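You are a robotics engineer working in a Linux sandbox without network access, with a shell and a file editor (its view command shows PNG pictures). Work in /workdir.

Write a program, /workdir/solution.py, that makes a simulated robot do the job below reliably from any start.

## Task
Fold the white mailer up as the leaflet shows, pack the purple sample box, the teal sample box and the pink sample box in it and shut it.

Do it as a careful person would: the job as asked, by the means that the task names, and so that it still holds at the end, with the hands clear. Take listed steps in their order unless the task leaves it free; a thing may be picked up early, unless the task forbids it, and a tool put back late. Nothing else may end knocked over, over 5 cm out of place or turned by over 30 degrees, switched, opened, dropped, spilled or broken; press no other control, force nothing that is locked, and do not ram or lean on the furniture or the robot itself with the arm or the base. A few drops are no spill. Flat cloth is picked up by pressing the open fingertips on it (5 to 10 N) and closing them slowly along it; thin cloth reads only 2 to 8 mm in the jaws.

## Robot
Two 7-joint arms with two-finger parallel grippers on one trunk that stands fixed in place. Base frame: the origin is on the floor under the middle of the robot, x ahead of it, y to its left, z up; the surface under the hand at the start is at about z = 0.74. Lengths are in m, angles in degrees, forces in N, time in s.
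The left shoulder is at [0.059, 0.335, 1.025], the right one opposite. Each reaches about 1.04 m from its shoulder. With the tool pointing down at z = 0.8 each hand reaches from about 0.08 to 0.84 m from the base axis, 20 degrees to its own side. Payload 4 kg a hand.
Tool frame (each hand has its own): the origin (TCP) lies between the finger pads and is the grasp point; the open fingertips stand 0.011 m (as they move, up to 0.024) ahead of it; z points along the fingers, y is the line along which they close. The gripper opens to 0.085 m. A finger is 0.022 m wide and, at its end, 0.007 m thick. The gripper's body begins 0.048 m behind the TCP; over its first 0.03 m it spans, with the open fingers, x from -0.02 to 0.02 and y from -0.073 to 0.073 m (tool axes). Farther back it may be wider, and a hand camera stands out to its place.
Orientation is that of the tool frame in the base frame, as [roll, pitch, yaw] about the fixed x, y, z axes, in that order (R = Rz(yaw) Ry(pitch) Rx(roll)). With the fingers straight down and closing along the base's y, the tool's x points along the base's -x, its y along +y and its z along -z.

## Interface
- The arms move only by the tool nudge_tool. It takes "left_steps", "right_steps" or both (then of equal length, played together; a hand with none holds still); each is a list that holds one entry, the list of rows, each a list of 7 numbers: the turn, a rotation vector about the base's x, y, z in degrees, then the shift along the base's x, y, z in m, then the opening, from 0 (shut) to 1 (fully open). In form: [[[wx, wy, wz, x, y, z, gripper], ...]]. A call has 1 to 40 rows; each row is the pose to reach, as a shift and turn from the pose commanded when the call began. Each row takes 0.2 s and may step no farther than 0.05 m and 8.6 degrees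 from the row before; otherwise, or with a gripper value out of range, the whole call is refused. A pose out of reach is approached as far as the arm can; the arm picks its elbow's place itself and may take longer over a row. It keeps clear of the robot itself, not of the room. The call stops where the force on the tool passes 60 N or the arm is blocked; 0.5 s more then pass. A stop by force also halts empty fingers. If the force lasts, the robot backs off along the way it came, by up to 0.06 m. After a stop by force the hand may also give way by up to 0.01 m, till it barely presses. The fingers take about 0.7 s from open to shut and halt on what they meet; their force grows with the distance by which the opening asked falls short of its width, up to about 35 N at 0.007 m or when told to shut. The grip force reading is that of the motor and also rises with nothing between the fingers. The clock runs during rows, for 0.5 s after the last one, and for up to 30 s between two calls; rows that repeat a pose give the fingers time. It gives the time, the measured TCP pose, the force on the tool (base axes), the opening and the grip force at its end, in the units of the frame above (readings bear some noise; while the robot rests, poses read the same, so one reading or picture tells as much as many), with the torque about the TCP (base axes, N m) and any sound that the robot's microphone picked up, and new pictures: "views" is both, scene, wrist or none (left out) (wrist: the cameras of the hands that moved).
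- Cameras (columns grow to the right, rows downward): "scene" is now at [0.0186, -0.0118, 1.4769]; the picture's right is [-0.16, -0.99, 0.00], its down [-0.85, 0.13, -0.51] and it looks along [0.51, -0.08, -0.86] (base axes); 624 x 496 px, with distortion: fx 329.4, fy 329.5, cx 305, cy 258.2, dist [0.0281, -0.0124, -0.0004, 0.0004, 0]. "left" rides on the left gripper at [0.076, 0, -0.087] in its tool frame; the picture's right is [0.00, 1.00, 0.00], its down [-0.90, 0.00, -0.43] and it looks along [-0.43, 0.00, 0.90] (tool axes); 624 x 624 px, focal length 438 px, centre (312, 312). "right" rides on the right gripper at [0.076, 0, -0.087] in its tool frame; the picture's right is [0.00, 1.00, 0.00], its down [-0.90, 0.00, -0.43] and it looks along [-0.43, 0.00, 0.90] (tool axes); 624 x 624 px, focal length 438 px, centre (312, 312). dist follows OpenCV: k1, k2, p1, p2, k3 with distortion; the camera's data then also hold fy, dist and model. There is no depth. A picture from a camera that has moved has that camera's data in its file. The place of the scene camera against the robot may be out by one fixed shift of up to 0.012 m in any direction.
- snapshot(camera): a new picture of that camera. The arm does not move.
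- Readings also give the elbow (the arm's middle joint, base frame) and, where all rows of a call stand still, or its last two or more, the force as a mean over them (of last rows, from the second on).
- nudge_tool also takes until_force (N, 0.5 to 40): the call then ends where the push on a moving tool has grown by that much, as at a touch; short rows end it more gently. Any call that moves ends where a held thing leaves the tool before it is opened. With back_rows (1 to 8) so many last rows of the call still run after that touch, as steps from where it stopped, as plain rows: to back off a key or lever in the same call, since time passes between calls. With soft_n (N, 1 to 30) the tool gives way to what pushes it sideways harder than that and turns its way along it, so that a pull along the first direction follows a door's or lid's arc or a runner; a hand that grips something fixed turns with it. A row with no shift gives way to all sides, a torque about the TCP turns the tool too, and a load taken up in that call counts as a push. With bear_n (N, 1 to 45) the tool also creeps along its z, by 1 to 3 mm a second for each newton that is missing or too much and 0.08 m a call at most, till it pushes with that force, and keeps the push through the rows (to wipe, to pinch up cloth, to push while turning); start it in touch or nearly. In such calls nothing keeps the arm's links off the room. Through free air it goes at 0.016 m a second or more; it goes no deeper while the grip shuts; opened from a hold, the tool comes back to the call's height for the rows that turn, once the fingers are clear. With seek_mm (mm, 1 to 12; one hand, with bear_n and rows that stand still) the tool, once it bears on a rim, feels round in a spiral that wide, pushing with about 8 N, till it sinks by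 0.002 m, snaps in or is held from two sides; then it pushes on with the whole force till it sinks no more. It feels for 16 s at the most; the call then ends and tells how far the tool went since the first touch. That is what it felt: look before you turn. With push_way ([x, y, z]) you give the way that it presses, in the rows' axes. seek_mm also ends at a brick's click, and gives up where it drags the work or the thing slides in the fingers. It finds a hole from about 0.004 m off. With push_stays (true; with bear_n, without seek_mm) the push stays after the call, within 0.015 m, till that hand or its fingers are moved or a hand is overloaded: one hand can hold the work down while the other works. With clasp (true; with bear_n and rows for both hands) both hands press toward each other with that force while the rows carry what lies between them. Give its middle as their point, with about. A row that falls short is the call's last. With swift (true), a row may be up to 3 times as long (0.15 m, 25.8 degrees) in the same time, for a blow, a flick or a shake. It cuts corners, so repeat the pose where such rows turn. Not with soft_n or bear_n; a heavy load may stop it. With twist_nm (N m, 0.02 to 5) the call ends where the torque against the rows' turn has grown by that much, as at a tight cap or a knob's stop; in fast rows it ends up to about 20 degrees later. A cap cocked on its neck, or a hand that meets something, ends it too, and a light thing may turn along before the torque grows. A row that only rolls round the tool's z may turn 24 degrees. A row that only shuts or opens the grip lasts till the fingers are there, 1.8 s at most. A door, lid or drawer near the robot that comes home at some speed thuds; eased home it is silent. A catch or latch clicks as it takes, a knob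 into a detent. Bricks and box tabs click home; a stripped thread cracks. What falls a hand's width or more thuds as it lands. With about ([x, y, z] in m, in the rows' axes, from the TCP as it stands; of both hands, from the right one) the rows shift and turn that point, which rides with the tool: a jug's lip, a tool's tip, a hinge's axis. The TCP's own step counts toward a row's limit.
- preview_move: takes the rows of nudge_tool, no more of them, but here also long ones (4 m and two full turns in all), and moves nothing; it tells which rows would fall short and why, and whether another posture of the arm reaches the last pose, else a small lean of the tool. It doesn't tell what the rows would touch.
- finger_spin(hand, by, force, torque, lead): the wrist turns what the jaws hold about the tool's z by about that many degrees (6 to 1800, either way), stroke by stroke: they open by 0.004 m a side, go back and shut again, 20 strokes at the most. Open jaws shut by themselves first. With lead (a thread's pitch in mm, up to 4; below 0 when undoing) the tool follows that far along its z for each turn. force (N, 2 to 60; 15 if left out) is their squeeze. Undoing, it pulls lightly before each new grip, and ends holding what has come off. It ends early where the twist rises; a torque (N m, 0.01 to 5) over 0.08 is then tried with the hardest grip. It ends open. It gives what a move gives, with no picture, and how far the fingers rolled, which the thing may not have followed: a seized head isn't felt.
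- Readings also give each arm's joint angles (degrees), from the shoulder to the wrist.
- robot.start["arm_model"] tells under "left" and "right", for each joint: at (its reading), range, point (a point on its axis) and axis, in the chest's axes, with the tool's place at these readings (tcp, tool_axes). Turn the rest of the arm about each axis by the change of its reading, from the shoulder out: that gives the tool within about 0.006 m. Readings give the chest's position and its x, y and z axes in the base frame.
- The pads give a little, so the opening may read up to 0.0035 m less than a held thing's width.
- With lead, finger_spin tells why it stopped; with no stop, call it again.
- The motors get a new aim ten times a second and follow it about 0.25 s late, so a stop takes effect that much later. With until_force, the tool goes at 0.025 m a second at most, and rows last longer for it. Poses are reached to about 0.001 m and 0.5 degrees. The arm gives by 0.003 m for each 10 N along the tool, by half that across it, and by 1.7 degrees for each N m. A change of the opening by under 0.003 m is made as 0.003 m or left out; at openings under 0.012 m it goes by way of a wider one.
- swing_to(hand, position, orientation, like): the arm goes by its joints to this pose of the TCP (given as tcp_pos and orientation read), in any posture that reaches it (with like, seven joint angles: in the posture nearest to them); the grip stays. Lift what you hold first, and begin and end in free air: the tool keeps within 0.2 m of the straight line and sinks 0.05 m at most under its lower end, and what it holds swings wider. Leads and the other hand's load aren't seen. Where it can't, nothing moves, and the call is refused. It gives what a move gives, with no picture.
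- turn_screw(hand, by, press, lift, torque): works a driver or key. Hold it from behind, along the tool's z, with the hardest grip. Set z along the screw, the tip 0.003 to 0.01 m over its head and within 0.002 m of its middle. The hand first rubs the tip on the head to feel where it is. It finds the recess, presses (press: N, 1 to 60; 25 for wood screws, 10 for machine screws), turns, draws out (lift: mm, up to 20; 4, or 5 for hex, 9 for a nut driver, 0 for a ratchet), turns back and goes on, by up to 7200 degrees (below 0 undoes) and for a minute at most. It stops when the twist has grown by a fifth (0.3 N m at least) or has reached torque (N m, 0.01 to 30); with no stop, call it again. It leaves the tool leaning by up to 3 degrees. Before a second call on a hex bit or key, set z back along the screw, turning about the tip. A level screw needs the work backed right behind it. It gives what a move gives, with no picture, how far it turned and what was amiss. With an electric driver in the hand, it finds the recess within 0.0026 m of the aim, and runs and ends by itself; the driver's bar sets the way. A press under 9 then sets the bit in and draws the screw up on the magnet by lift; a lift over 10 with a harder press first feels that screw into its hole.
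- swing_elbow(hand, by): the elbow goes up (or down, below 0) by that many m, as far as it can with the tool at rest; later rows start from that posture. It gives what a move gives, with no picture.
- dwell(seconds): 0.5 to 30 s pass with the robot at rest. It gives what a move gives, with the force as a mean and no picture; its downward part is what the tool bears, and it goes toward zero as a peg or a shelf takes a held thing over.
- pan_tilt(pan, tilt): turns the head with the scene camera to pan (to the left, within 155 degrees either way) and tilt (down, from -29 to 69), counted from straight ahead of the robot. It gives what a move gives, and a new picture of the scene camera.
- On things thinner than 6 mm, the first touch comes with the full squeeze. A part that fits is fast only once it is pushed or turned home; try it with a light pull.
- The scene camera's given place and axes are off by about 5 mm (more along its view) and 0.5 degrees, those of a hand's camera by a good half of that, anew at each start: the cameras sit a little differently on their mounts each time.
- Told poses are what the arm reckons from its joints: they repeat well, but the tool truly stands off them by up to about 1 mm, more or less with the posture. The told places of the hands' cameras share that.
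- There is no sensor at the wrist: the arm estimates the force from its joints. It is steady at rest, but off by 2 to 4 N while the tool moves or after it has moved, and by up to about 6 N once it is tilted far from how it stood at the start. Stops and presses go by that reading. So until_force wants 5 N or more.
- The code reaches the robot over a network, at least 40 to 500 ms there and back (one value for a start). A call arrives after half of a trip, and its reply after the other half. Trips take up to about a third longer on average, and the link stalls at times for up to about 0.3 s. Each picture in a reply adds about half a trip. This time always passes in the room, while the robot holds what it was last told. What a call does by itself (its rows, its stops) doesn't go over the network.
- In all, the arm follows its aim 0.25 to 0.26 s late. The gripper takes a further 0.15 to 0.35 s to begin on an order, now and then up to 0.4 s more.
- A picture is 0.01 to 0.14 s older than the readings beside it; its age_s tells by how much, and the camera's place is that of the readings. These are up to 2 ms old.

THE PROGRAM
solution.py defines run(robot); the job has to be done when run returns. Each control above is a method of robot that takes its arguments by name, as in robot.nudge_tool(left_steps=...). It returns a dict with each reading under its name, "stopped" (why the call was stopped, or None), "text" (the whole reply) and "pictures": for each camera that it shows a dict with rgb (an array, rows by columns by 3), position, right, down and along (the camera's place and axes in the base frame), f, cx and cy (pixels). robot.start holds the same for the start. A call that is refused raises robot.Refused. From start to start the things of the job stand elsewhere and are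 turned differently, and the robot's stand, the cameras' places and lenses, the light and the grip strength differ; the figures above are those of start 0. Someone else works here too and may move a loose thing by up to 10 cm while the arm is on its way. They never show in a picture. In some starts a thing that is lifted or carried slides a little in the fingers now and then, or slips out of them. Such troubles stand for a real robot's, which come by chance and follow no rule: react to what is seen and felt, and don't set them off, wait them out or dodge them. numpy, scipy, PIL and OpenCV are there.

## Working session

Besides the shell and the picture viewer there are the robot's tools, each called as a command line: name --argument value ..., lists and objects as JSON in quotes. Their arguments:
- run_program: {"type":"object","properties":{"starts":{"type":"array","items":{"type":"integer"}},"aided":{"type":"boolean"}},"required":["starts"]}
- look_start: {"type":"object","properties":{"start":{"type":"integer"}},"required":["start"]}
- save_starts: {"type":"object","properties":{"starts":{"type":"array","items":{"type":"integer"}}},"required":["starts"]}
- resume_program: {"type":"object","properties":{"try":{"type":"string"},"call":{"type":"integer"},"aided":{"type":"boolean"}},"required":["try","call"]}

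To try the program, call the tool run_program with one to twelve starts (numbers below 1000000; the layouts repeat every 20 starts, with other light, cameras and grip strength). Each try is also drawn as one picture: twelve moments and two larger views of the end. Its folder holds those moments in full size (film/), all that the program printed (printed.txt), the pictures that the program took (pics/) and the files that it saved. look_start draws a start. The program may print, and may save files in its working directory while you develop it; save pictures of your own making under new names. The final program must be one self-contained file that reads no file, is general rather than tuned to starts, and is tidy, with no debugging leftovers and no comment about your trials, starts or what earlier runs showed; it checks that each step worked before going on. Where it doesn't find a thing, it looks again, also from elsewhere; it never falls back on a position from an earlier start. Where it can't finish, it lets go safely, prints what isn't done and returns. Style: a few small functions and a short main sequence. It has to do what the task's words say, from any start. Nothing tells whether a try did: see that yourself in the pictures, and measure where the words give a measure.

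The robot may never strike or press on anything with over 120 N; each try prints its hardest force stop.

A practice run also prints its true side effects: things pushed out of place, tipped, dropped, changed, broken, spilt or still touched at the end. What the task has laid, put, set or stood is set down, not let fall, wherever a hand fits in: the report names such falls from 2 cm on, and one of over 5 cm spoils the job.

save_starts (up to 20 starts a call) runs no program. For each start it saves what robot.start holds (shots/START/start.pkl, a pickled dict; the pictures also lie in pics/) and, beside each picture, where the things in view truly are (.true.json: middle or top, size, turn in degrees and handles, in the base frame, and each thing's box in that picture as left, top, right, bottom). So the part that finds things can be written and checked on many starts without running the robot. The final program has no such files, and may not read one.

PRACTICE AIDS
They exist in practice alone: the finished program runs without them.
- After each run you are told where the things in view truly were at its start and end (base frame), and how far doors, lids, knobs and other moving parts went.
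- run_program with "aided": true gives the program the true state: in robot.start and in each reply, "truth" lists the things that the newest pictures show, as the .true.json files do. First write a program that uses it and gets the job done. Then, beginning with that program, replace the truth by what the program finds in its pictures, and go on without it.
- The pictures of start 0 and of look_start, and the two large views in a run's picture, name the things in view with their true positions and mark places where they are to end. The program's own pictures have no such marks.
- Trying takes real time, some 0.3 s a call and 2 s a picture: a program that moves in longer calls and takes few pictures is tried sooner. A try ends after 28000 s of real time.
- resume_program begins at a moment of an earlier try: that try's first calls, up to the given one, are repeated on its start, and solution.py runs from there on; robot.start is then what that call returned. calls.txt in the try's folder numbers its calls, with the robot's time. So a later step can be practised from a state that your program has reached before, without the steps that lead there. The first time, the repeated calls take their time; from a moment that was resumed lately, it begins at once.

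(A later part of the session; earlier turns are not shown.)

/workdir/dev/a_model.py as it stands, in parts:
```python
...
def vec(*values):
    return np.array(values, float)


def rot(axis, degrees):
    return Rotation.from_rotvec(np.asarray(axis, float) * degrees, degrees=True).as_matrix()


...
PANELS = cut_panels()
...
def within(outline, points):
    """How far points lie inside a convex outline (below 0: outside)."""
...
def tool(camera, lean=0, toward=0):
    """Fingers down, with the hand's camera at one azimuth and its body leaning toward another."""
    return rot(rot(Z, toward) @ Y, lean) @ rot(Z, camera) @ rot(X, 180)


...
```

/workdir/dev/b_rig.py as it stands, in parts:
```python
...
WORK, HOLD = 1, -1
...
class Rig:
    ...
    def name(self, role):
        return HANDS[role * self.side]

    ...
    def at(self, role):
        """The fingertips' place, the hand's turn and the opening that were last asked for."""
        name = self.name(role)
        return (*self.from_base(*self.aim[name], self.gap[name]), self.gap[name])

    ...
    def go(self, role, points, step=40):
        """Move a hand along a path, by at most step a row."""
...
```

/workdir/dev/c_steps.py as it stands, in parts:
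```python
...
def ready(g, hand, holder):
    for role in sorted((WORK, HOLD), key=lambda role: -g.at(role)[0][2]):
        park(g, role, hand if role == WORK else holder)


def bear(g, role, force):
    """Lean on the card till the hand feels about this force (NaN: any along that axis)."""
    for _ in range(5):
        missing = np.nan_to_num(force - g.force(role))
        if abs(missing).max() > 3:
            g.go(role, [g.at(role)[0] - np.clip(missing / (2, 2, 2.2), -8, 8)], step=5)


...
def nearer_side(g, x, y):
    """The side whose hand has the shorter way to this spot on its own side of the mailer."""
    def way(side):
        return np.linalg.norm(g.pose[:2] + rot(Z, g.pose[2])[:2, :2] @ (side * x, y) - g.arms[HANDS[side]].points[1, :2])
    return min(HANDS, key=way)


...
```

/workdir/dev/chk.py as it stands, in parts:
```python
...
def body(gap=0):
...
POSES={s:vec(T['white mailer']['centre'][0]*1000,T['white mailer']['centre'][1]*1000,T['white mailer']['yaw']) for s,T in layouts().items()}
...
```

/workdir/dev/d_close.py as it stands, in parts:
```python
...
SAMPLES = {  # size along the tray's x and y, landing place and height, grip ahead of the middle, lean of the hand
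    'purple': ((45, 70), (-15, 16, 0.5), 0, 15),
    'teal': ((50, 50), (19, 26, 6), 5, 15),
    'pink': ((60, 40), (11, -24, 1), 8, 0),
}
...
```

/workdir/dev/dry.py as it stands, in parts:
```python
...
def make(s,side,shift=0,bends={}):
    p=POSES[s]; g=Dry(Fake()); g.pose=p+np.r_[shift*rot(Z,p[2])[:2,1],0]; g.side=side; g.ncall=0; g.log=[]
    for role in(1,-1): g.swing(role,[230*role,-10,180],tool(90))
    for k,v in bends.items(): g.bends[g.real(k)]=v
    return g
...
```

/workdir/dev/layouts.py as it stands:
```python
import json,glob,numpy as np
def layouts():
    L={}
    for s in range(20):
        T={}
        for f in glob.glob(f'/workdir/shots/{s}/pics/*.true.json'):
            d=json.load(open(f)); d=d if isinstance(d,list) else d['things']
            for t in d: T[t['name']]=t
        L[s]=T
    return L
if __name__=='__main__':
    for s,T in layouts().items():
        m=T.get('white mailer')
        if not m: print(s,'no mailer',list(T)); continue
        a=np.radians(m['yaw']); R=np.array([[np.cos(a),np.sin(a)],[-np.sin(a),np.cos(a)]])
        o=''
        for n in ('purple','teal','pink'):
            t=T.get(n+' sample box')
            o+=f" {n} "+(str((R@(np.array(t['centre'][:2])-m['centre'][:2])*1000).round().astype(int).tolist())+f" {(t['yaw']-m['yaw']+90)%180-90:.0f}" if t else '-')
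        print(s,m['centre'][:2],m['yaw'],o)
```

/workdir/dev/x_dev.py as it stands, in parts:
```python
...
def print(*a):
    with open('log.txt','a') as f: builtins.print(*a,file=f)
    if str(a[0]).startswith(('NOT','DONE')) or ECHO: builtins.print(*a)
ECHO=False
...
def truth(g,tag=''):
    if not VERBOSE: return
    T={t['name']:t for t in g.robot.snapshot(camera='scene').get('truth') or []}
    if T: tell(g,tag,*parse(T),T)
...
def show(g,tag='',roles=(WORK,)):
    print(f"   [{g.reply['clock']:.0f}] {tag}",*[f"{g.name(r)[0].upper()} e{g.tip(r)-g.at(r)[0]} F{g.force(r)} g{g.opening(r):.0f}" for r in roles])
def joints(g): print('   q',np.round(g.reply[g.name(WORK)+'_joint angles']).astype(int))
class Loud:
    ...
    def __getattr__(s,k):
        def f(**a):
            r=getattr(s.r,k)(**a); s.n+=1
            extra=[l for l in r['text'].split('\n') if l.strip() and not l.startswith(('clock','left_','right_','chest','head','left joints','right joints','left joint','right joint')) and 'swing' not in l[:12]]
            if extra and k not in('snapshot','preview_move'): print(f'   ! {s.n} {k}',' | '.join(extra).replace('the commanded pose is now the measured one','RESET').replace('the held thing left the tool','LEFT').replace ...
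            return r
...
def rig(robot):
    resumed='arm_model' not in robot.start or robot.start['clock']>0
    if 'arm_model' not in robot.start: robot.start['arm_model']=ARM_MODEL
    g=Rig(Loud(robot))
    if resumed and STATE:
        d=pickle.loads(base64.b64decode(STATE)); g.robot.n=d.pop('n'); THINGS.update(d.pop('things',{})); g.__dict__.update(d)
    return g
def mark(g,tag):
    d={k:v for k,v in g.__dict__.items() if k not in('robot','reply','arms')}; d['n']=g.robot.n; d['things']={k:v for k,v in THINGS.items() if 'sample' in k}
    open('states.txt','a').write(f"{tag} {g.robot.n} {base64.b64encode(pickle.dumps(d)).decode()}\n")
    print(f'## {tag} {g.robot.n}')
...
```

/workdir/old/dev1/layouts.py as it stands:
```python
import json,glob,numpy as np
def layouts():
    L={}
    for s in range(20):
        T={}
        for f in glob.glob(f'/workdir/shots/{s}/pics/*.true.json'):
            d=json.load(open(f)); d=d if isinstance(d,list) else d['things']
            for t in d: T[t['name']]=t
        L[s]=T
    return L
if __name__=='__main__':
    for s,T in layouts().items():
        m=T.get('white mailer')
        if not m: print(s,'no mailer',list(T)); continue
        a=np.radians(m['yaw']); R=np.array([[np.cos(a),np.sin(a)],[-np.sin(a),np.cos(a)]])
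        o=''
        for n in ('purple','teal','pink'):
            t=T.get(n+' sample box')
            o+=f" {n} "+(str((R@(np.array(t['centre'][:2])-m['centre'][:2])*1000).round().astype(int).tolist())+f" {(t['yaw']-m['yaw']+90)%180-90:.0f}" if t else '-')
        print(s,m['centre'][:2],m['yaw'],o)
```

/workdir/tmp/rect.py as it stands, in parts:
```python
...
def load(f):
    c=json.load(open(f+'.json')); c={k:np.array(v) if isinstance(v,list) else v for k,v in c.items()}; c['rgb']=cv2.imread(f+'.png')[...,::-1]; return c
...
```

```bash
cd /workdir; cat > dev/lg <<'EOF'
#!/bin/sh
# dev/lg RUN FROM TO : compact log
sed -n "${2:-1},${3:-999}p" /workdir/runs/$1/log.txt | grep -v "LEFT; RESET$" | sed 's/  */ /g; s/\[ /[/g; s/ \]/]/g; s/nudge_tool //' | cut -c1-150
EOF
chmod +x dev/lg; dev/lg 060_start2 5 105
```

```text
## survey 33
 [114] pinned R e[2.7 14. 34.5] F[0.8 4.6 40.5] g87
 [120] pushed L e[-0.2 -12.3 0.8] F[2.7 -18.6 3.9] g0 R e[2.9 13.7 34.4] F[0.9 4.6 40.] g87
 [125] 63 L e[-0.6 -2.7 2.5] F[-0.7 -6.1 3.7] g0
 [139] over L e[-0.8 -10. 10.3] F[5.1 -20.7 20.1] g0
 T look 168s [557. 4.8 -74.2] front=74
## raise_front-1 60
 [202] pinned R e[-0.8 9.2 26.9] F[-3.7 -1.2 39.7] g86
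 [208] pushed L e[7.2 1.7 1.6] F[9.4 -1.4 3.5] g0 R e[-1.2 9.6 27.] F[-3.8 -0.7 39.] g86
 [219] 90 L e[8.2 2.4 -1.2] F[10.5 1.9 1.2] g0
 ! 78 right hand out of reach, : row 12 (row 12: joint 6, 7 at its end (1 is at the shoulder); short by 0.013 m and 4.0 degrees)
 T look 258s [553.2 4. -75.] back=37
## lift_back-1 82
 [289] pinned R e[-0.5 2.8 12.4] F[0.1 -1.4 20.] g73
 [302] over L e[0.5 0.3 0.7] F[-1.3 0.9 1.1] g0
 T [553.6 4. -75.] back=136 lid=11 RBE=-2
 T look 336s [553.3 4.1 -75.] back=77 lid=1
## push_back-1 103
 [362] pinned L e[0.7 1.9 9.7] F[-1.9 -2.3 19.6] g72
 [379] right back ear R e[0.3 0.1 0.1] F[-0.2 0.8 -0.9] g0
 T [552.3 3.3 -75.3] back=82 RBE=74
 [408] right back ear R e[-0.8 0.6 0.3] F[-1. -1.3 0.9] g0
 T [552.6 3.4 -75.] back=57 RBE=145
 [432] right front ear R e[-0.4 0.1 1.3] F[0.8 1.3 0.8] g0
 T [554.2 4. -74.9] front=72 RBE=84 RFE=153
 T look 454s [554. 3.9 -74.9] RFE=89
## fold_ears1 139
 [484] pinned R e[-1. 4.7 13.9] F[0.9 -2.7 21.1] g74
 [500] right back ear L e[0.6 0.6 -0.4] F[1.4 1.2 -0.4] g0
 T [553.7 4. -74.7] back=81 LBE=72
 [527] right back ear L e[-0.1 0.1 0.8] F[0.7 -0. -0.5] g0
 T [553.8 4. -74.9] t1 back=61 LBE=146
 [549] right front ear L e[-0.1 0.1 -0.4] F[1.2 1.2 0.4] g0
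 T [554.4 3. -74.7] LBE=85 LFE=151
 T look 569s [554.1 3.1 -75.] LFE=88
## fold_ears-1 177
 [598] pinned R e[-0.6 4.2 13.4] F[0.3 -2.4 19.6] g73
 [606] over L e[1. 0.3 0.6] F[-0.4 2.4 0.5] g0
 T [553.9 3.2 -74.9] back=92 lid=6
 T look 637s [554.1 3.1 -75.] back=77 lid=1
## right_back-1 197
 [664] pinned L e[2.5 5.8 23.3] F[-7. -2.9 39.3] g0
 [670] pushed R e[11.3 0.1 1.2] F[11.7 -0.9 -0.8] g0 L e[2.7 5.9 23.3] F[-6.7 -2.7 39.] g0
 [675] 63 R e[2.7 0.2 2.7] F[2.4 -0.6 2.4] g0
 T look 719s [552.9 3.4 -75.] RI=27 RO=51
## raise_side1 220
 [748] down L e[1.1 3. 6.9] F[-1. -0.5 11.8] g88
 T [552.7 3.2 -75.] back=79 front=80 LBE=87 LFE=91 lid=-3
 [754] closed L e[2.3 3.5 8.6] F[-0.1 1.7 15.7] g51
 T [552.7 3.2 -75.] back=92 front=85 LBE=90 lid=-11
 [756] backed L e[2.3 0.7 3.7] F[0.4 -0.3 9.6] g63
 T [552.7 2.9 -75.] back=88 front=80 lid=-4
 [764] ridge R e[1. 0.4 3.4] F[1.1 0.6 6.8] g0
 [772] flat R e[3.1 0.5 15.7] F[6.6 -7. 27.8] g0
 T [553. 3.7 -75.] front=82 RBE=102 RFE=98 RO=91 RT=79
 [781] 170 R e[0.1 -0.6 -0.2] F[0.1 -0. -0.3] g56
 T [553. 3.7 -75.] RBE=87 RFE=89 RI=40 RO=66 RT=66
 [784] stood R e[2. -0.4 0.] F[3.4 0.6 0.2] g48
 T [552.9 3.7 -75.] RBE=90 RI=34 RO=90 RT=54
 [789] 225 R e[1.6 0.4 2.2] F[2.6 -1.1 4.9] g35 L e[1.5 1. 3.4] F[-0.4 -0.3 9.4] g63
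 T [552.4 5.3 -75.3] RI=57 RT=76
 [794] 270 R e[-1.6 0.7 2.1] F[-4.5 1.8 4.3] g14 L e[2. 0.2 3.3] F[1.2 -0. 9.2] g64
 T [552.9 3.7 -75.] RI=100 RT=73
 [796] shut R e[1. 0.5 2.4] F[-3. 0.9 5.1] g9
 T open [553.1 3.4 -75.] LBE=88 LFE=88 RI=88 RO=88 RT=67
 [808] seated R e[-5. 0.6 14.9] F[-3.4 -6.3 22.6] g0
 T look 832s [553.9 2.9 -75.] back=77 front=75 LBE=84 LFE=84 lid=-1 RI=61 RO=51 RT=44
## roll_side1 263
 [861] down L e[0.1 2.5 7.4] F[-1. -1.3 11.6] g88
 T [553.7 2.9 -75.] front=82 LFE=87
 [864] closed L e[1. 3. 9.3] F[-2.1 -1.4 11.9] g52
 T [553.7 2.9 -75.] back=92 front=92 LBE=86 LFE=89 lid=-11
 [866] backed L e[0.7 1.3 4.5] F[-0. 0.6 3.9] g62
 T [553.8 2.9 -74.9] back=87 front=87 lid=-3
 [874] ridge R e[-0.4 0. 0.1] F[0.2 0.6 1.5] g0
 [881] flat R e[-1.5 0.7 14.] F[1.7 -6. 24.2] g0
 T [554. 3. -74.9] RBE=123 RFE=124 RI=81 RO=61 RT=37
 [890] 170 R e[-0.2 -0.4 0.4] F[0.2 -0.1 0.3] g56
 T [553.7 3. -74.9] RBE=84 RFE=89 RI=66 RO=50 RT=50
 [894] stood R e[1.5 -0.4 0.4] F[3.4 -0.6 -0.1] g48
 T [553.6 2.9 -75.] RBE=90 RI=61 RO=90 RT=47
 [899] 225 R e[-0.1 0.1 1.] F[1.2 0.1 0.9] g34 L e[-0.2 0.7 4.6] F[-0.5 -0.9 4.4] g62
 T [551.9 6.8 -75.3] LFE=91 RI=78 RT=60
 [904] 270 R e[-2. 0.1 0.4] F[-4.1 0.5 0.3] g10 L e[0.9 0.4 4.7] F[0.4 -0.9 3.8] g62
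 T [552.6 5.2 -75.] LFE=90 RI=110 RT=69
 [906] shut R e[-0.8 -0.1 0.6] F[-3.7 -0. 0.8] g9
 T open [552.9 3.9 -75.] LBE=83 LFE=88 RI=89 RO=88 RT=65
 [916] seated R e[-2.2 0.2 14.3] F[0.2 -7. 22.6] g0
 T look 940s [552.9 3.9 -75.] back=77 front=75 LBE=82 LFE=84 lid=-1 RI=64 RO=52 RT=42
## roll_side1 305
 [970] down L e[-0.5 3.1 6.4] F[0.1 -0.9 12.] g88
 T [553.2 3.7 -75.] back=79 front=82 LFE=87
 [974] closed L e[0.5 3.5 8.5] F[-1. -1.5 11.7] g53
 T [553.2 3.7 -75.] back=91 front=92 LBE=84 LFE=89 lid=-10
 [976] backed L e[0.2 1.5 4.6] F[0.9 -0.8 6.2] g62
```

```bash
cd /workdir; dev/lg 060_start11 5 90; echo =====; dev/lg 060_start5 5 75
```

```text
## survey 33
 [108] pinned R e[2.2 7. 21.9] F[-0.4 3.7 42.7] g86
 [114] pushed L e[0.9 -11.1 0.6] F[2.5 -13.7 2.6] g0 R e[2.3 6.5 21.7] F[-0.5 3.2 41.8] g86
 [119] 63 L e[0.3 0.1 0.4] F[0.9 2.3 -1.6] g0
 [133] over L e[-0.1 -5.8 5.9] F[3.8 -9.4 8.7] g0
 T look 159s [470.8 -164. -71.2] front=78
## raise_front-1 56
 [194] pinned R e[-0.5 6.6 19.7] F[-3.9 -1.6 40.3] g86
 [200] pushed L e[5.9 2. 2.] F[10.6 1.3 3.9] g0 R e[-1.2 7.4 19.8] F[-5.4 -1.1 39.] g86
 [211] 90 L e[7.7 3.1 -2.5] F[12. 5.6 0.1] g0
 T look 242s [471.2 -165.3 -72.7] back=37
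## lift_back-1 77
 [269] pinned R e[0.1 2.3 10.6] F[1.1 -2. 19.9] g72
 [282] over L e[0.8 0.2 0.8] F[-1.2 2.1 1.3] g0
 T [471.6 -165.3 -72.7] back=136 lid=11 RBE=-2
 T look 313s [471.2 -165.3 -72.7] back=77 lid=1
## push_back-1 96
 [339] pinned L e[1.5 0.7 11.2] F[-2.9 -1.3 19.4] g72
 [356] right back ear R e[0.2 0.1 0.1] F[4. 2.1 1.3] g0
 T [471. -165.7 -73.1] back=82 RBE=73
 [383] right back ear R e[0.4 -0. 0.6] F[3.4 -2.2 1.9] g0
 T [472.8 -165. -72.3] back=60 RBE=140
 [406] right front ear R e[1. 0.6 0.3] F[2.3 0.6 2.8] g0
 T [473.2 -165. -72.3] RBE=81 RFE=154
 T look 427s [472.9 -164.1 -72.3] front=77 RFE=90
## fold_ears1 132
 [456] pinned R e[0.3 2.7 11.1] F[0.1 -1.6 19.7] g73
 [473] right back ear L e[0.2 1. -0.6] F[0.5 -0.6 -0.9] g0
 T [472.7 -165. -72.] back=81 LBE=72
 [500] right back ear L e[0. 0.4 -0.5] F[1.1 -0.3 -0.8] g0
 T [474. -165. -72.3] t1 back=61 LBE=141
 [522] right front ear L e[-0.5 -0. -0.2] F[2.1 2.3 -1.1] g0
 T [474. -165. -72.3] back=59 LBE=82 LFE=155
 T look 542s [474.1 -164.9 -72.3] LFE=90
## fold_ears-1 170
 [572] pinned R e[0.6 3.6 11.2] F[0. -1. 20.6] g72
 [581] over L e[0.5 -0.1 0.3] F[0. 0.9 -1.3] g0
 T [474.1 -164.9 -72.3] back=92 lid=7
 T look 612s [473.9 -164.8 -72.7] back=77 lid=1
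## right_back-1 191
 [641] pinned L e[5.4 5.6 28.7] F[-7.5 -0.4 40.2] g0
 [646] pushed R e[11.5 -0. 2.9] F[18. 1.3 2.2] g0 L e[5.5 5.6 28.7] F[-7.6 -0.5 40.3] g0
 [651] 63 R e[2. -0.1 3.2] F[5.9 -1.2 4.6] g0
 T look 695s [471.6 -165.2 -72.7] back=75 RI=28 RO=49
## raise_side1 216
 [726] down L e[1. 1.4 8.2] F[-2. 1.3 12.7] g88
 T [471.8 -165.1 -72.7] back=81 front=85 LBE=85 LW=-2 lid=-5
 [730] closed L e[3.2 -2.8 8.7] F[-3.3 -3.9 18.3] g53
 T [472.1 -165.1 -72.7] back=90 front=92 LBE=87 LFE=94 lid=-4
 [733] backed L e[2.3 -0.1 2.] F[-0.3 0.1 6.7] g64
 T [472.1 -165.1 -72.7] back=86 LBE=86 LFE=93 lid=-1
 [740] ridge R e[0.8 0.2 2.7] F[3.5 -1.2 7.3] g0
 [747] flat R e[4.1 0.7 16.7] F[9.7 -10.7 36.9] g0
 T [472.3 -164.7 -72.3] RBE=90 RI=26 RO=90 RT=72
 [756] 170 R e[0.4 0. 1.1] F[3.7 -0.7 2.2] g56
 T [472.7 -164.7 -72.3] RBE=87 RI=43 RO=68 RT=61
 [759] stood R e[1. 0.5 0.4] F[4.2 1.2 1.7] g49
 T [472.7 -164.7 -72.3] RBE=90 RI=37 RO=90 RT=51
 [764] 225 R e[0.9 0.4 1.7] F[5.1 -0.8 2.6] g35 L e[1.6 -1. 1.7] F[-1.2 -1. 6.8] g63
 T [472.3 -162.4 -73.1] back=88 LBE=88 LFE=96 RI=68 RT=68
 [768] 270 R e[-0.8 -0.2 0.8] F[-1.8 -0.5 2.] g10 L e[2.6 -0.5 1.7] F[0. -0.9 5.1] g63
 T [473. -163.6 -73.1] RI=111 RT=69
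 [771] shut R e[-0.7 0.2 1.] F[-0.5 -0.7 1.6] g9
 T open [474. -164.1 -72.8] LBE=85 LFE=93 RI=94 RO=88 RT=60
 [781] seated R e[-0.5 0.2 15.6] F[0.6 -8.8 34.2] g0
 T look 803s [474.9 -165.1 -72.3] back=77 front=79 LBE=81 LFE=87 RI=63 RO=44
## roll_side1 260
 [831] down L e[1.2 1.2 7.8] F[-4. 1.3 11.3] g87
 T [475. -165. -72.3] back=81 front=85 LBE=84 LFE=89 lid=-4
 [836] closed L e[3.3 -2.4 9.7] F[-1.9 -2.6 14.7] g54
 T [475. -165. -72.3] back=77 front=92 LBE=82 LFE=92 lid=-0
 [839] backed L e[1.1 0.1 3.7] F[1.4 0.6 5.8] g62
 T [474.8 -165.1 -72.7] back=72 LBE=80 LFE=88 RBE=81
 [846] ridge R e[-0.1 0.4 3.3] F[1.9 -2.8 8.8] g0
 [853] flat R e[-6.2 1. 16.7] F[-3.6 -8.2 35.3] g0
 T [475.2 -165. -72.3] back=75 LFE=86 RBE=115 RI=81 RO=66 RT=32
 [862] 170 R e[-0.1 0.1 1.1] F[2.8 -0.2 2.3] g56
 T [475.2 -165. -72.3] RBE=88 RI=70 RO=55 RT=44
 [865] stood R e[1.3 0. 0.7] F[6. -2.5 2.2] g48
 T [475.2 -165. -72.7] RBE=93 RI=63 RO=90 RT=39
=====
## survey 33
 [99] pinned R e[3.7 4.7 20.8] F[0.5 4.5 40.4] g86
 [104] pushed L e[2.6 -12.2 0.3] F[-0.4 -20.7 5.6] g0 R e[3.8 4.4 20.8] F[-0.6 3.8 40.7] g86
 [109] 63 L e[2.6 -3. 2.4] F[1.4 -6.7 4.7] g0
 [122] over L e[1.4 -4.5 4.6] F[1. -11. 10.9] g0
 T look 145s [413.4 -46.4 -98.] front=79
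## raise_front-1 56
 [166] pinned L e[1.8 5.8 23.5] F[-3.7 -0.9 41.9] g86
 [171] pushed R e[8.4 1.2 1.4] F[11.9 -2.1 5.5] g0 L e[1.8 6.2 23.5] F[-3.4 -0.4 41.3] g86
 [181] 90 R e[8.3 1. -1.5] F[11.8 1.1 0.5] g0
 T look 217s [412.5 -45.8 -96.9] back=37
## lift_back1 78
 [242] pinned L e[-0.2 2.7 9.4] F[0.5 -0.3 19.3] g70
 [254] over R e[0.2 -0.5 0.7] F[-1.1 0.2 2.2] g0
 T [412.3 -45.9 -97.3] back=136 LBE=-2 lid=11
 T look 282s [412. -45.9 -97.3] back=76 lid=1
## push_back1 98
 [304] pinned R e[-0.1 0.8 7.9] F[0.6 -1.7 20.1] g72
 [319] right back ear L e[0.4 -0.2 0.1] F[0.4 1.2 -0.3] g0
 T [412. -45.7 -96.9] back=81 LBE=74
 [344] right back ear L e[0.9 0.2 -0.3] F[-0.9 -2.3 -0.1] g0
 T [412. -45.8 -96.9] back=58 LBE=142
 [364] right front ear L e[0.3 0.6 0.2] F[0.4 0.3 -0.5] g0
 T [413.8 -45.6 -97.7] front=78 LBE=82 LFE=154
 T look 380s [413.6 -45.7 -97.3] LFE=89
## fold_ears-1 134
 [404] pinned L e[-0.8 2.7 11.8] F[0.7 -2.3 22.3] g64
 ! 145 stops so far: 1, the hardest at 60 N | stopped in row 9 (right hand): the force on the tool passed its limit at 60 N (the readings are from aft
fold_ears was cut short: stopped in row 9 (right hand): the force on the tool passed its limit at 60 N (the readings are from after the stop); the com
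 ! 146 stops so far: 1, the hardest at 60 N
 ! 147 swing_to stops so far: 1, the hardest at 60 N
 ! 148 stops so far: 1, the hardest at 60 N
 ! 149 swing_to stops so far: 1, the hardest at 60 N
 ! 150 stops so far: 1, the hardest at 60 N
 T look 434s [413.8 -45.6 -97.7] 
## fold_ears1 152
 ! 153 stops so far: 1, the hardest at 60 N
 ! 154 swing_to stops so far: 1, the hardest at 60 N
 ! 155 stops so far: 1, the hardest at 60 N
 ! 156 swing_to stops so far: 1, the hardest at 60 N
 ! 157 stops so far: 1, the hardest at 60 N
 ! 158 stops so far: 1, the hardest at 60 N
 ! 159 stops so far: 1, the hardest at 60 N
 [458] pinned L e[0. 1.3 9.4] F[0.5 -2. 20.4] g72
 ! 160 stops so far: 1, the hardest at 60 N
 ! 161 dwell stops so far: 1, the hardest at 60 N
 [466] over R e[-0.1 0.6 0.2] F[-1.1 0.7 -1.3] g0
 T [413.8 -45.6 -97.7] back=92 lid=6
 ! 163 stops so far: 1, the hardest at 60 N
 ! 164 stops so far: 1, the hardest at 60 N
 ! 165 swing_to stops so far: 1, the hardest at 60 N
 ! 167 stops so far: 1, the hardest at 60 N
 ! 168 swing_to stops so far: 1, the hardest at 60 N
 ! 169 stops so far: 1, the hardest at 60 N
 T look 494s [413.8 -45.6 -97.7] back=76 lid=1
## right_back1 171
 ! 172 stops so far: 1, the hardest at 60 N
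 ! 173 swing_to stops so far: 1, the hardest at 60 N
 ! 174 stops so far: 1, the hardest at 60 N
 ! 175 swing_to stops so far: 1, the hardest at 60 N
 ! 176 stops so far: 1, the hardest at 60 N
 ! 177 stops so far: 1, the hardest at 60 N
 ! 178 stops so far: 1, the hardest at 60 N
 ! 179 stops so far: 1, the hardest at 60 N
 [518] pinned L e[-0.8 6.3 21.6] F[-5.8 -2.4 40.9] g0
 ! 180 stops so far: 1, the hardest at 60 N
 ! 181 stops so far: 1, the hardest at 60 N
 [522] pushed R e[11.5 -0.3 0.9] F[21.9 0.7 2.3] g0 L e[-0.7 6.3 21.6] F[-6.1 -2.3 41.1] g0
```

```bash
cd /workdir; cat dev/chk.py | head -60; python3 - <<'EOF'
import json,glob
d=json.load(open(glob.glob('/workdir/shots/5/pics/*scene*.true.json')[0]))
L=d if isinstance(d,list) else d.get('things',d)
print([t for t in L if 'pink sample' in t['name']])
EOF
```

```text
import sys; sys.path.insert(0,'/workdir'); sys.path.insert(0,'/workdir/dev')
from solution import *
from layouts import layouts
def body(gap=0):
    P=[]
    def box(x0,x1,y0,y1,u0,u1,tag,st=5):
        n=lambda a,b:np.linspace(a,b,max(2,int(abs(b-a)/st)+1))
        G=np.stack(np.meshgrid(n(x0,x1),n(y0,y1),-n(u0,u1)),-1).reshape(-1,3); P.append((tag,G))
    P.append(('finger',finger_points(gap)))
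    sh=tip_ahead(gap)-tip_ahead(0)
    K=[]
    for u in np.arange(47,106+sh,4):
        w=np.interp(u,[47,90+sh*0.3],[31+gap/2,62+gap*0.13])
        for s in (1,-1):
            for y in np.linspace(max(gap/2*(1-(u-47)/25),0),w,8):
                for x in (-1,1): K.append((x*(19.5 if y<w-14 else 14),s*y,-u))
    P.append(('knuckle',np.array(K)))
    C=[(r*np.cos(a),r*np.sin(a),-u-sh) for u,r in [(u,np.interp(u,[100,130,160,170],[25,38,38,46])) for u in range(100,340,8)] for a in np.arange(0,6.28,.3)]
    P.append(('body',np.array(C)))
    box(-57,-32,-15,15,113+sh,150+sh,'block'); box(25,100,-22,22,113+sh,150+sh,'camera'); box(35,82,-45,45,165+sh,200+sh,'module',8)
    return P
def card_clear(tip,hand,gap,bends,skip=()):
    out={}
    for tag,G in body(gap):
        W=G@hand.T+tip
        out[(tag,'table')]=W[:,2].min()
        for n in PANELS:
            T,t=placed(n,bends); L=(W-t)@T
            a=-within(PANELS[n][3],L); b=np.abs(L[:,2]-1.5)-1.5
            d=np.where((a>0)&(b>0),np.hypot(a,b),np.maximum(a,b)).min()
            if (tag,n) not in skip: out[(tag,n)]=d
    return out
def report(name,states,lim=10,skip=()):
    W={}
    for i,(tip,hand,gap,b) in enumerate(states):
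        for k,d in card_clear(np.array(tip,float),hand,gap,b,skip).items():
            if d<W.get(k,(1e9,))[0]: W[k]=(d,i)
    print(name,len(states),'; '.join(f"{a}-{b} {d:.0f}@{i}" for (a,b),(d,i) in sorted(W.items(),key=lambda x:x[1]) if d<lim))
def hands_clear(a,b):
    from scipy.spatial import cKDTree
    A=np.vstack([G@a[1].T+a[0] for _,G in body(a[2])]); B=np.vstack([G@b[1].T+b[0] for _,G in body(b[2])])
    return cKDTree(A).query(B)[0].min()
POSES={s:vec(T['white mailer']['centre'][0]*1000,T['white mailer']['centre'][1]*1000,T['white mailer']['yaw']) for s,T in layouts().items()}
def wrist_margin(pose,side,role,tip,hand):
    turn=rot(Z,pose[2])*[side,1,1]; w=vec(*pose[:2],740)+turn@(tip-hand[:,2]*333)
    d=np.linalg.norm(w-vec(60,-335*side*role,1025)); return min(d-244,735-d)
def reach_report(name,variants,role=1,both=True):
    o=[]
    for s,p in POSES.items():
        m=[max(min(wrist_margin(p,side,role,np.array(q[0],float),q[1]) for q in v) for v in variants) for side in (1,-1)]
        m=min(m) if both else max(m)
        if m<25: o.append(f"{s}:{m:.0f}")
    print(name,'reach',' '.join(o))
def margins(S,role=1):
    return [round(min(wrist_margin(p,side,role,np.array(q[0],float),q[1]) for p in POSES.values() for side in (1,-1))) for q in S]
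def sched(b,keys):
    K=np.array(keys,float); cam,lx,ly=[np.interp(b,K[:,0],K[:,i]) for i in (1,2,3)]
    return tool(cam,np.hypot(lx,ly),np.degrees(np.arctan2(ly,lx)))
[{'name': 'pink sample box', 'centre': [0.493, -0.244, 0.748], 'size': [0.06, 0.04, 0.017], 'yaw': -85.0, 'tilt': 0, 'foot_top_z': [0.74, 0.757], 'box': [414, 308, 440, 324]}]
```

```bash
cd /workdir; cat dev/layouts.py; cat > /tmp/s.py <<'EOF'
from dry import *
import pickle,glob
LAY=layouts()
def boxes(s):
    T=LAY[s]; p=POSES[s]; o={}
    for n in SAMPLES:
        t=T.get(n+' sample box')
        if not t: continue
        c=rot(Z,-p[2])@(np.array(t['centre'])*1000-vec(*p[:2],740)); R=rot(Z,t['yaw']-p[2])[:2,:2]
        o[n]=np.array([c[:2]+R@(a*t['size'][0]*500,b*t['size'][1]*500) for a,b in((-1,-1),(1,-1),(1,1),(-1,1))])
    return o
def dist(poly,P):
    a=poly; b=np.roll(poly,-1,0); d=b-a
    t=np.clip(((P[:,None,:2]-a)*d).sum(-1)/(d*d).sum(-1),0,1)
    D=np.linalg.norm(P[:,None,:2]-a-t[...,None]*d,axis=-1).min(1)
    return np.where(within(poly,P)>0,0,D)
if __name__=='__main__':
  for s in POSES:
    B=boxes(s); out=[]
    card=np.vstack([np.linspace(a,b,30) for n in PANELS for a,b in zip(PANELS[n][3],np.roll(PANELS[n][3],-1,0))])
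    g=make(s,1); fs=-nearer_side(g,40,-120); near=nearer_side(g,250,245)
    for nm,side,f,b in [('front',fs,raise_front,{}),('lift',near,lift_back,{}),('push',near,push_back,{'back':37}),('earR',1,fold_ears,{}),('earL',-1,fold_ears,{}),('sideR',1,raise_side,{}),('sideL',-1,raise_side,{})]:
        g=make(s,side,0,b); g.force=lambda r:vec(np.nan,np.nan,np.nan); f(g); W={}
        for l in g.log:
            tip,hand,gap=l['pose']
            if tip[2]>60: continue
            P=np.vstack([G@hand.T+tip for t,G in body(gap)[:2]])*[side,1,1]; P=P[P[:,2]<45]
            if not len(P): continue
            for n,poly in B.items():
                d=np.hypot(dist(poly,P),np.maximum(P[:,2]-17,0)).min()
                if d<W.get(n,(12,))[0]: W[n]=(d,l['role'],tip)
        out+=[f"{nm}:{n[:2]}{v[0]:.0f}{'W' if v[1]==1 else 'H'}{tuple(v[2].round().astype(int).tolist())}" for n,v in W.items()]
    print(s,' '.join(f"{n[:2]}{tuple(p.mean(0).round().astype(int).tolist())}d{dist(p,card).min():.0f}" for n,p in B.items()),'|',' '.join(out))
EOF
cp /tmp/s.py dev/samp.py; cd dev; python3 samp.py
```

```text
import json,glob,numpy as np
def layouts():
    L={}
    for s in range(20):
        T={}
        for f in glob.glob(f'/workdir/shots/{s}/pics/*.true.json'):
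            d=json.load(open(f)); d=d if isinstance(d,list) else d['things']
            for t in d: T[t['name']]=t
        L[s]=T
    return L
if __name__=='__main__':
    for s,T in layouts().items():
        m=T.get('white mailer')
        if not m: print(s,'no mailer',list(T)); continue
        a=np.radians(m['yaw']); R=np.array([[np.cos(a),np.sin(a)],[-np.sin(a),np.cos(a)]])
        o=''
        for n in ('purple','teal','pink'):
            t=T.get(n+' sample box')
            o+=f" {n} "+(str((R@(np.array(t['centre'][:2])-m['centre'][:2])*1000).round().astype(int).tolist())+f" {(t['yaw']-m['yaw']+90)%180-90:.0f}" if t else '-')
        print(s,m['centre'][:2],m['yaw'],o)
```

```bash
cd /workdir; cat dev/log.txt; rm -f dev/log.txt log.txt; sed -i 's/^from layouts import layouts/from layouts import layouts\nfrom builtins import print/' dev/chk.py
```

```text
0 pu(-295, 97)d60 te(-210, 168)d42 pi(185, 209)d18 | 
1 pu(-249, 148)d71 te(-186, 305)d82 pi(197, 158)d45 | 
2 pu(-152, 287)d41 te(-212, 201)d54 pi(287, 17)d34 | 
3 pu(-289, -56)d28 te(-207, 157)d43 pi(197, 130)d40 | earR:pi9W(155, 100, 14)
4 pu(-212, 214)d40 te(-166, 326)d79 pi(268, 151)d88 | 
5 pu(-267, 74)d19 te(-145, 282)d42 pi(187, 105)d19 | earR:pi0W(155, 100, 24)
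6 pu(-232, 250)d69 te(-82, 355)d43 pi(195, 161)d29 | 
7 pu(-189, 174)d30 te(-340, 144)d117 pi(214, 134)d49 | 
8 pu(-233, 136)d60 te(-147, 293)d46 pi(167, 265)d45 | 
9 pu(-247, 154)d69 te(-306, 250)d152 pi(225, 136)d60 | 
10 pu(-259, 166)d85 te(-86, 338)d28 pi(264, 107)d52 | 
11 pu(-285, 199)d117 te(-141, 322)d60 pi(199, 209)d33 | 
12 pu(-216, 158)d45 te(-173, 284)d56 pi(254, 138)d68 | 
13 pu(-286, -17)d40 te(-228, 148)d64 pi(131, 327)d55 | sideL:pu9W(241, -12, 3)
14 pu(-225, 146)d55 te(-149, 264)d29 pi(229, 130)d60 | 
15 pu(-341, 157)d120 te(-255, 181)d94 pi(203, 153)d38 | 
16 pu(-272, 71)d16 te(-203, 172)d45 pi(179, 194)d11 | 
17 pu(-263, 129)d49 te(-235, 215)d69 pi(169, 215)d18 | 
18 pu(-219, 152)d48 te(-265, 286)d123 pi(186, 241)d29 | 
19 pu(-282, 74)d26 te(-294, 200)d132 pi(195, 235)d36 | 
```

```bash
cd /workdir; sed -i "s/if extra and k not in('snapshot','preview_move')/extra=[l for l in extra if not l.startswith('stops so far')]\n            if extra and k not in('snapshot','preview_move')/" dev/x_dev.py
python3 - <<'EOF'
p='/workdir/dev/x_dev.py'; s=open(p).read()
s=s.replace("""f"{g.name(r)[0].upper()} e{g.tip(r)-g.at(r)[0]} F""","""f"{g.name(r)[0].upper()} p{g.tip(r)} e{g.tip(r)-g.at(r)[0]} F""")
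open(p,'w').write(s)
EOF
cat > dev/t1.py <<'EOF'
VERBOSE=True; ECHO=True
def run(robot):
    g=rig(robot)
    hand = tool(180)
    ready(g, tool(0), hand)
    g.go(HOLD, [([-88, 0, 130], hand, 85), [-88, 0, 75]])
    g.go(HOLD, [[-88, 0, 60]], step=4)
    def S(t): show(g,t,(HOLD,)); truth(g)
    def centre(gap,dz=0): g.go(HOLD,[(g.at(HOLD)[0]+(vec(-88,0,0)-g.tip(HOLD))*[1,1,0]+dz*Z,hand,gap)])
    centre(85); bear(g,HOLD,(np.nan,np.nan,20)); centre(85); bear(g,HOLD,(np.nan,np.nan,26)); S('down')
    centre(75,-2); centre(65,-2); S('65'); centre(56,-1); S('56'); bear(g,HOLD,(np.nan,np.nan,26)); centre(56); S('stop'); mark(g,'stop')
    z0=g.tip(HOLD)[2]
    for d in (1,2,3,4):
        g.go(HOLD,[(vec(-88,-0.5,z0+d-2.5),hand,63)]); S(f'lift{d}')
EOF
dev/res 060_start11 raise_side1; dev/mk dev/t1.py
```

```text
raise_side1 216
```

resume_program --try "060_start11" --call 216 --aided true

```text
start 11: the program ran to its end; ended at 752 s after 32 calls; force stops 0; side effects: mailer left front ear is still touched; mailer left back ear is still touched; picture: runs/061_start11/film.png
truly, at the start (base frame, m): white mailer middle [0.472, -0.162, 0.741], turned -71.0 degrees; purple sample box middle [0.567, 0.172, 0.748], turned 108.0 degrees; white mailer inside top [0.476, -0.161, 0.743], turned -71.0 degrees; teal sample box middle [0.731, 0.076, 0.748], turned -20.0 degrees; pink sample box middle [0.734, -0.282, 0.748], turned -11.0 degrees; white mailer right outer wall middle [0.51, -0.276, 0.741], turned to -0.0 degrees (shut 90.0, open 0.0); white mailer right front ear middle [0.425, -0.294, 0.741], turned to -0.0 degrees (shut 90.0, open 0.0); white mailer right wall top middle [0.521, -0.309, 0.741], turned to 0.0 degrees (shut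 90.0, open 0.0); white mailer right inner wall middle [0.532, -0.342, 0.741], turned to 0.0 degrees (shut 90.0, open 0.0); white mailer front wall middle [0.389, -0.191, 0.741], turned to 0.0 degrees (shut 90.0, open 0.0); white mailer right back ear middle [0.589, -0.239, 0.741], turned to 0.0 degrees (shut 90.0, open 0.0); white mailer back wall middle [0.555, -0.134, 0.741], turned to -0.0 degrees (shut 90.0, open 0.0); white mailer right lid wing middle [0.67, -0.202, 0.741], turned to 0.0 degrees (shut 90.0, open 0.0); white mailer left inner wall middle [0.411, 0.017, 0.741], turned to 0.0 degrees (shut 90.0, open 0.0); white mailer left front ear middle [0.355, -0.086, 0.741], turned to -0.0 degrees (shut 90.0, open 0.0); white mailer left back ear middle [0.519, -0.031, 0.741], turned to 0.0 degrees (shut 90.0, open 0.0)
truly, at the end (base frame, m): white mailer middle [0.471, -0.165, 0.741], turned -73.0 degrees; purple sample box middle [0.567, 0.172, 0.748], turned 108.0 degrees; white mailer inside top [0.475, -0.164, 0.743], turned -73.0 degrees; teal sample box middle [0.731, 0.076, 0.748], turned -20.0 degrees; pink sample box middle [0.734, -0.282, 0.748], turned -11.0 degrees; white mailer left front ear middle [0.416, -0.093, 0.772], turned to 88.8 degrees (shut 90.0, open 0.0); white mailer left back ear middle [0.479, -0.071, 0.774], turned to 83.4 degrees (shut 90.0, open 0.0); white mailer left outer wall middle [0.435, -0.051, 0.742], turned to 0.7 degrees (shut 90.0, open 0.0); white mailer left wall top middle [0.425, -0.018, 0.742], turned to -0.2 degrees (shut 90.0, open 0.0); white mailer left lid wing middle [0.515, -0.046, 0.858], turned to -1.1 degrees (shut 90.0, open 0.0); white mailer front wall middle [0.417, -0.182, 0.773], turned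 to 89.5 degrees (shut 90.0, open 0.0); white mailer back wall middle [0.529, -0.147, 0.773], turned to 83.4 degrees (shut 90.0, open 0.0); white mailer left inner wall middle [0.415, 0.015, 0.743], turned to 0.2 degrees (shut 90.0, open 0.0); white mailer lid middle [0.545, -0.142, 0.857], turned to -7.6 degrees (shut 90.0, open 0.0); white mailer right front ear middle [0.467, -0.256, 0.772], turned to 90.2 degrees (shut 90.0, open 0.0); white mailer right back ear middle [0.532, -0.239, 0.774], turned to 81.2 degrees (shut 90.0, open 0.0)
truly, parts that move: white mailer right outer wall turns from 90 (shut) to 0 (open) degrees: -0 at the start, -0 to 90.9 on the way, 48.5 at the end; white mailer right front ear turns from 90 (shut) to 0 (open) degrees: -0 at the start, -0.5 to 154.9 on the way, 90.2 at the end; white mailer right wall top turns from 90 (shut) to 0 (open) degrees: 0 at the start, -0.6 to 11.6 on the way, 1.3 at the end; white mailer right inner wall turns from 90 (shut) to 0 (open) degrees: 0 at the start, 0 to 58.2 on the way, 28.2 at the end; white mailer front wall turns from 90 (shut) to 0 (open) degrees: 0 at the start, 0 to 134.4 on the way, 89.5 at the end; white mailer right back ear turns from 90 (shut) to 0 (open) degrees: 0 at the start, -2 to 141.7 on the way, 81.2 at the end; white mailer back wall turns from 90 (shut) to 0 (open) degrees: -0 at the start, -0 to 92.4 on the way, 83.4 at the end; white mailer right lid wing turns from 90 (shut) to 0 (open) degrees: 0 at the start, 0 to 0.1 on the way, 0.1 at the end
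   [728] down L p[-86.8   1.2  57.9] e[ 3.4  5.1 16.9] F[-2.   3.4 23.6] g88
  T  [ 471.8 -165.1  -72.7]  back=84 front=88 LBE=84 LFE=93 LW=-2 lid=-13
   ! 231 nudge_tool stopped in row 1 (left hand): LEFT; RESET
   [735] 65 L p[-89.3  -3.   43.3] e[3.6 0.3 6.3] F[-0.3 -1.1 14.1] g69
  T  [ 471.1 -165.1  -72.7]  back=88 front=91 LBE=80 LFE=87 RBE=84
   [738] 56 L p[-89.3   0.1  40.4] e[2.3 0.4 4.3] F[-1.4 -1.9 11.4] g61
  T  [ 471.1 -165.1  -72.7]  
   [743] stop L p[-86.9  -0.7  34.9] e[ 5.6 -1.4 13. ] F[-1.2 -4.9 23.2] g62
  T  [ 471.1 -165.1  -72.7]  LBE=83
## stop 240
   [746] lift1 L p[-86.5  -0.5  36.2] e[1.5 0.  2.8] F[-1.7 -0.6  7.2] g67
  T  [ 471.3 -165.1  -72.7]  back=84 LFE=89 lid=-8 RBE=81
   [748] lift2 L p[-86.6  -0.1  35.9] e[1.4 0.4 1.5] F[-1.9  0.4  7.8] g68
  T  [ 471.3 -165.1  -72.7]  
   [750] lift3 L p[-86.6  -0.3  36.4] e[1.4 0.2 1. ] F[-1.3  0.7  6.4] g68
  T  [ 471.3 -165.1  -72.7]  
   [751] lift4 L p[-86.6  -0.5  37. ] e[ 1.4 -0.   0.6] F[-0.7  0.9  6.5] g68
  T  [ 471.3 -165.1  -72.7]  front=90
```

```bash
cd /workdir; dev/res 060_start2 raise_side1; dev/mk dev/t1.py
```

```text
raise_side1 220
```

resume_program --try "060_start2" --call 220 --aided true

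```text
start 2: the program ran to its end; ended at 773 s after 29 calls; force stops 0; side effects: mailer left front ear is still touched; mailer left back ear is still touched; mailer left dust is still touched; picture: runs/062_start2/film.png
truly, at the start (base frame, m): white mailer middle [0.563, 0.008, 0.741], turned -74.0 degrees; purple sample box middle [0.797, 0.233, 0.748], turned 76.0 degrees; white mailer inside top [0.566, 0.009, 0.743], turned -74.0 degrees; teal sample box middle [0.698, 0.267, 0.748], turned -164.0 degrees; pink sample box middle [0.658, -0.263, 0.748], turned 46.0 degrees; white mailer left inner wall middle [0.51, 0.19, 0.741], turned to 0.0 degrees (shut 90.0, open 0.0); white mailer right front ear middle [0.51, -0.121, 0.741], turned to -0.0 degrees (shut 90.0, open 0.0); white mailer left wall top middle [0.52, 0.157, 0.741], turned to 0.0 degrees (shut 90.0, open 0.0); white mailer right wall top middle [0.606, -0.14, 0.741], turned to 0.0 degrees (shut 90.0, open 0.0); white mailer right outer wall middle [0.596, -0.107, 0.741], turned to -0.0 degrees (shut 90.0, open 0.0); white mailer right inner wall middle [0.615, -0.173, 0.741], turned to 0.0 degrees (shut 90.0, open 0.0); white mailer left outer wall middle [0.529, 0.124, 0.741], turned to -0.0 degrees (shut 90.0, open 0.0); white mailer front wall middle [0.478, -0.016, 0.741], turned to 0.0 degrees (shut 90.0, open 0.0); white mailer left back ear middle [0.615, 0.138, 0.741], turned to 0.0 degrees (shut 90.0, open 0.0); white mailer right back ear middle [0.676, -0.073, 0.741], turned to 0.0 degrees (shut 90.0, open 0.0); white mailer left front ear middle [0.449, 0.09, 0.741], turned to -0.0 degrees (shut 90.0, open 0.0)
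truly, at the end (base frame, m): white mailer middle [0.553, 0.003, 0.741], turned -75.0 degrees; purple sample box middle [0.797, 0.233, 0.748], turned 76.0 degrees; white mailer inside top [0.556, 0.004, 0.743], turned -75.0 degrees; teal sample box middle [0.698, 0.267, 0.748], turned -164.0 degrees; pink sample box middle [0.658, -0.263, 0.748], turned 46.0 degrees; white mailer left back ear middle [0.561, 0.095, 0.772], turned to 87.5 degrees (shut 90.0, open 0.0); white mailer left front ear middle [0.492, 0.075, 0.777], turned to 89.4 degrees (shut 90.0, open 0.0); white mailer left lid wing middle [0.593, 0.118, 0.859], turned to -1.4 degrees (shut 90.0, open 0.0); white mailer left outer wall middle [0.521, 0.119, 0.742], turned to 0.8 degrees (shut 90.0, open 0.0); white mailer left wall top middle [0.512, 0.153, 0.742], turned to -0.2 degrees (shut 90.0, open 0.0); white mailer back wall middle [0.608, 0.018, 0.773], turned to 88.6 degrees (shut 90.0, open 0.0); white mailer lid middle [0.618, 0.021, 0.859], turned to -9.2 degrees (shut 90.0, open 0.0); white mailer front wall middle [0.49, -0.014, 0.772], turned to 75.3 degrees (shut 90.0, open 0.0); white mailer left inner wall middle [0.503, 0.186, 0.743], turned to 0.2 degrees (shut 90.0, open 0.0); white mailer tuck flap middle [0.632, 0.025, 0.94], turned to 0.9 degrees (shut 90.0, open 0.0); white mailer right front ear middle [0.536, -0.09, 0.777], turned to 89.3 degrees (shut 90.0, open 0.0)
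truly, parts that move: white mailer left inner wall turns from 90 (shut) to 0 (open) degrees: 0 at the start, 0 to 0.3 on the way, 0.2 at the end; white mailer right front ear turns from 90 (shut) to 0 (open) degrees: -0 at the start, -0 to 155.1 on the way, 89.3 at the end; white mailer left wall top turns from 90 (shut) to 0 (open) degrees: 0 at the start, -0.3 to 0 on the way, -0.2 at the end; white mailer right wall top turns from 90 (shut) to 0 (open) degrees: 0 at the start, -0.9 to 12.7 on the way, 1.4 at the end; white mailer right outer wall turns from 90 (shut) to 0 (open) degrees: -0 at the start, -0 to 92.1 on the way, 49.8 at the end; white mailer right inner wall turns from 90 (shut) to 0 (open) degrees: 0 at the start, -0.1 to 55 on the way, 26.8 at the end; white mailer left outer wall turns from 90 (shut) to 0 (open) degrees: -0 at the start, -0 to 1.5 on the way, 0.8 at the end; white mailer front wall turns from 90 (shut) to 0 (open) degrees: 0 at the start, 0 to 128.1 on the way, 75.3 at the end
   [755] down L p[-86.2   1.9  58.9] e[ 3.1  7.2 16. ] F[-1.6  2.5 24.2] g87
  T  [552.7   2.9 -75. ]  back=84 front=84 LBE=89 LFE=92 lid=-12
   [759] 65 L p[-87.3   1.3  55.2] e[ 5.4  5.8 16.3] F[ 1.1 -0.2 24.5] g69
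  T  [552.7   2.9 -75. ]  back=92 front=87 LFE=90 LW=-2 lid=-22
   [762] 56 L p[-88.    4.2  55.3] e[ 5.3  9.9 17.4] F[ 2.5  4.9 23.7] g60
  T  [552.7   2.9 -75. ] t1 front=84 lid=-19 RBE=88
   [764] stop L p[-88.1   1.4  55.9] e[ 5.2 11.4 18. ] F[ 1.9  7.1 25.5] g60
  T  [552.7   2.9 -75. ] t1 front=82 lid=-13
## stop 241
   [766] lift1 L p[-87.1   1.2  59.7] e[0.9 1.7 5.3] F[1.  0.2 8.1] g64
  T  [552.5   2.9 -75. ]  back=89 front=77 lid=-11
   [768] lift2 L p[-87.1   1.2  59.7] e[0.9 1.7 4.3] F[0.7 0.4 7.8] g64
  T  [552.5   2.9 -75. ]  
   [770] lift3 L p[-87.1   1.3  60.1] e[0.9 1.8 3.7] F[1.  0.6 6.2] g64
  T  [552.5   2.9 -75. ]  
   [772] lift4 L p[-87.2   0.9  60.5] e[0.8 1.4 3.1] F[1.6 0.8 5.4] g64
  T  [552.5   2.9 -75. ]  lid=-9
```

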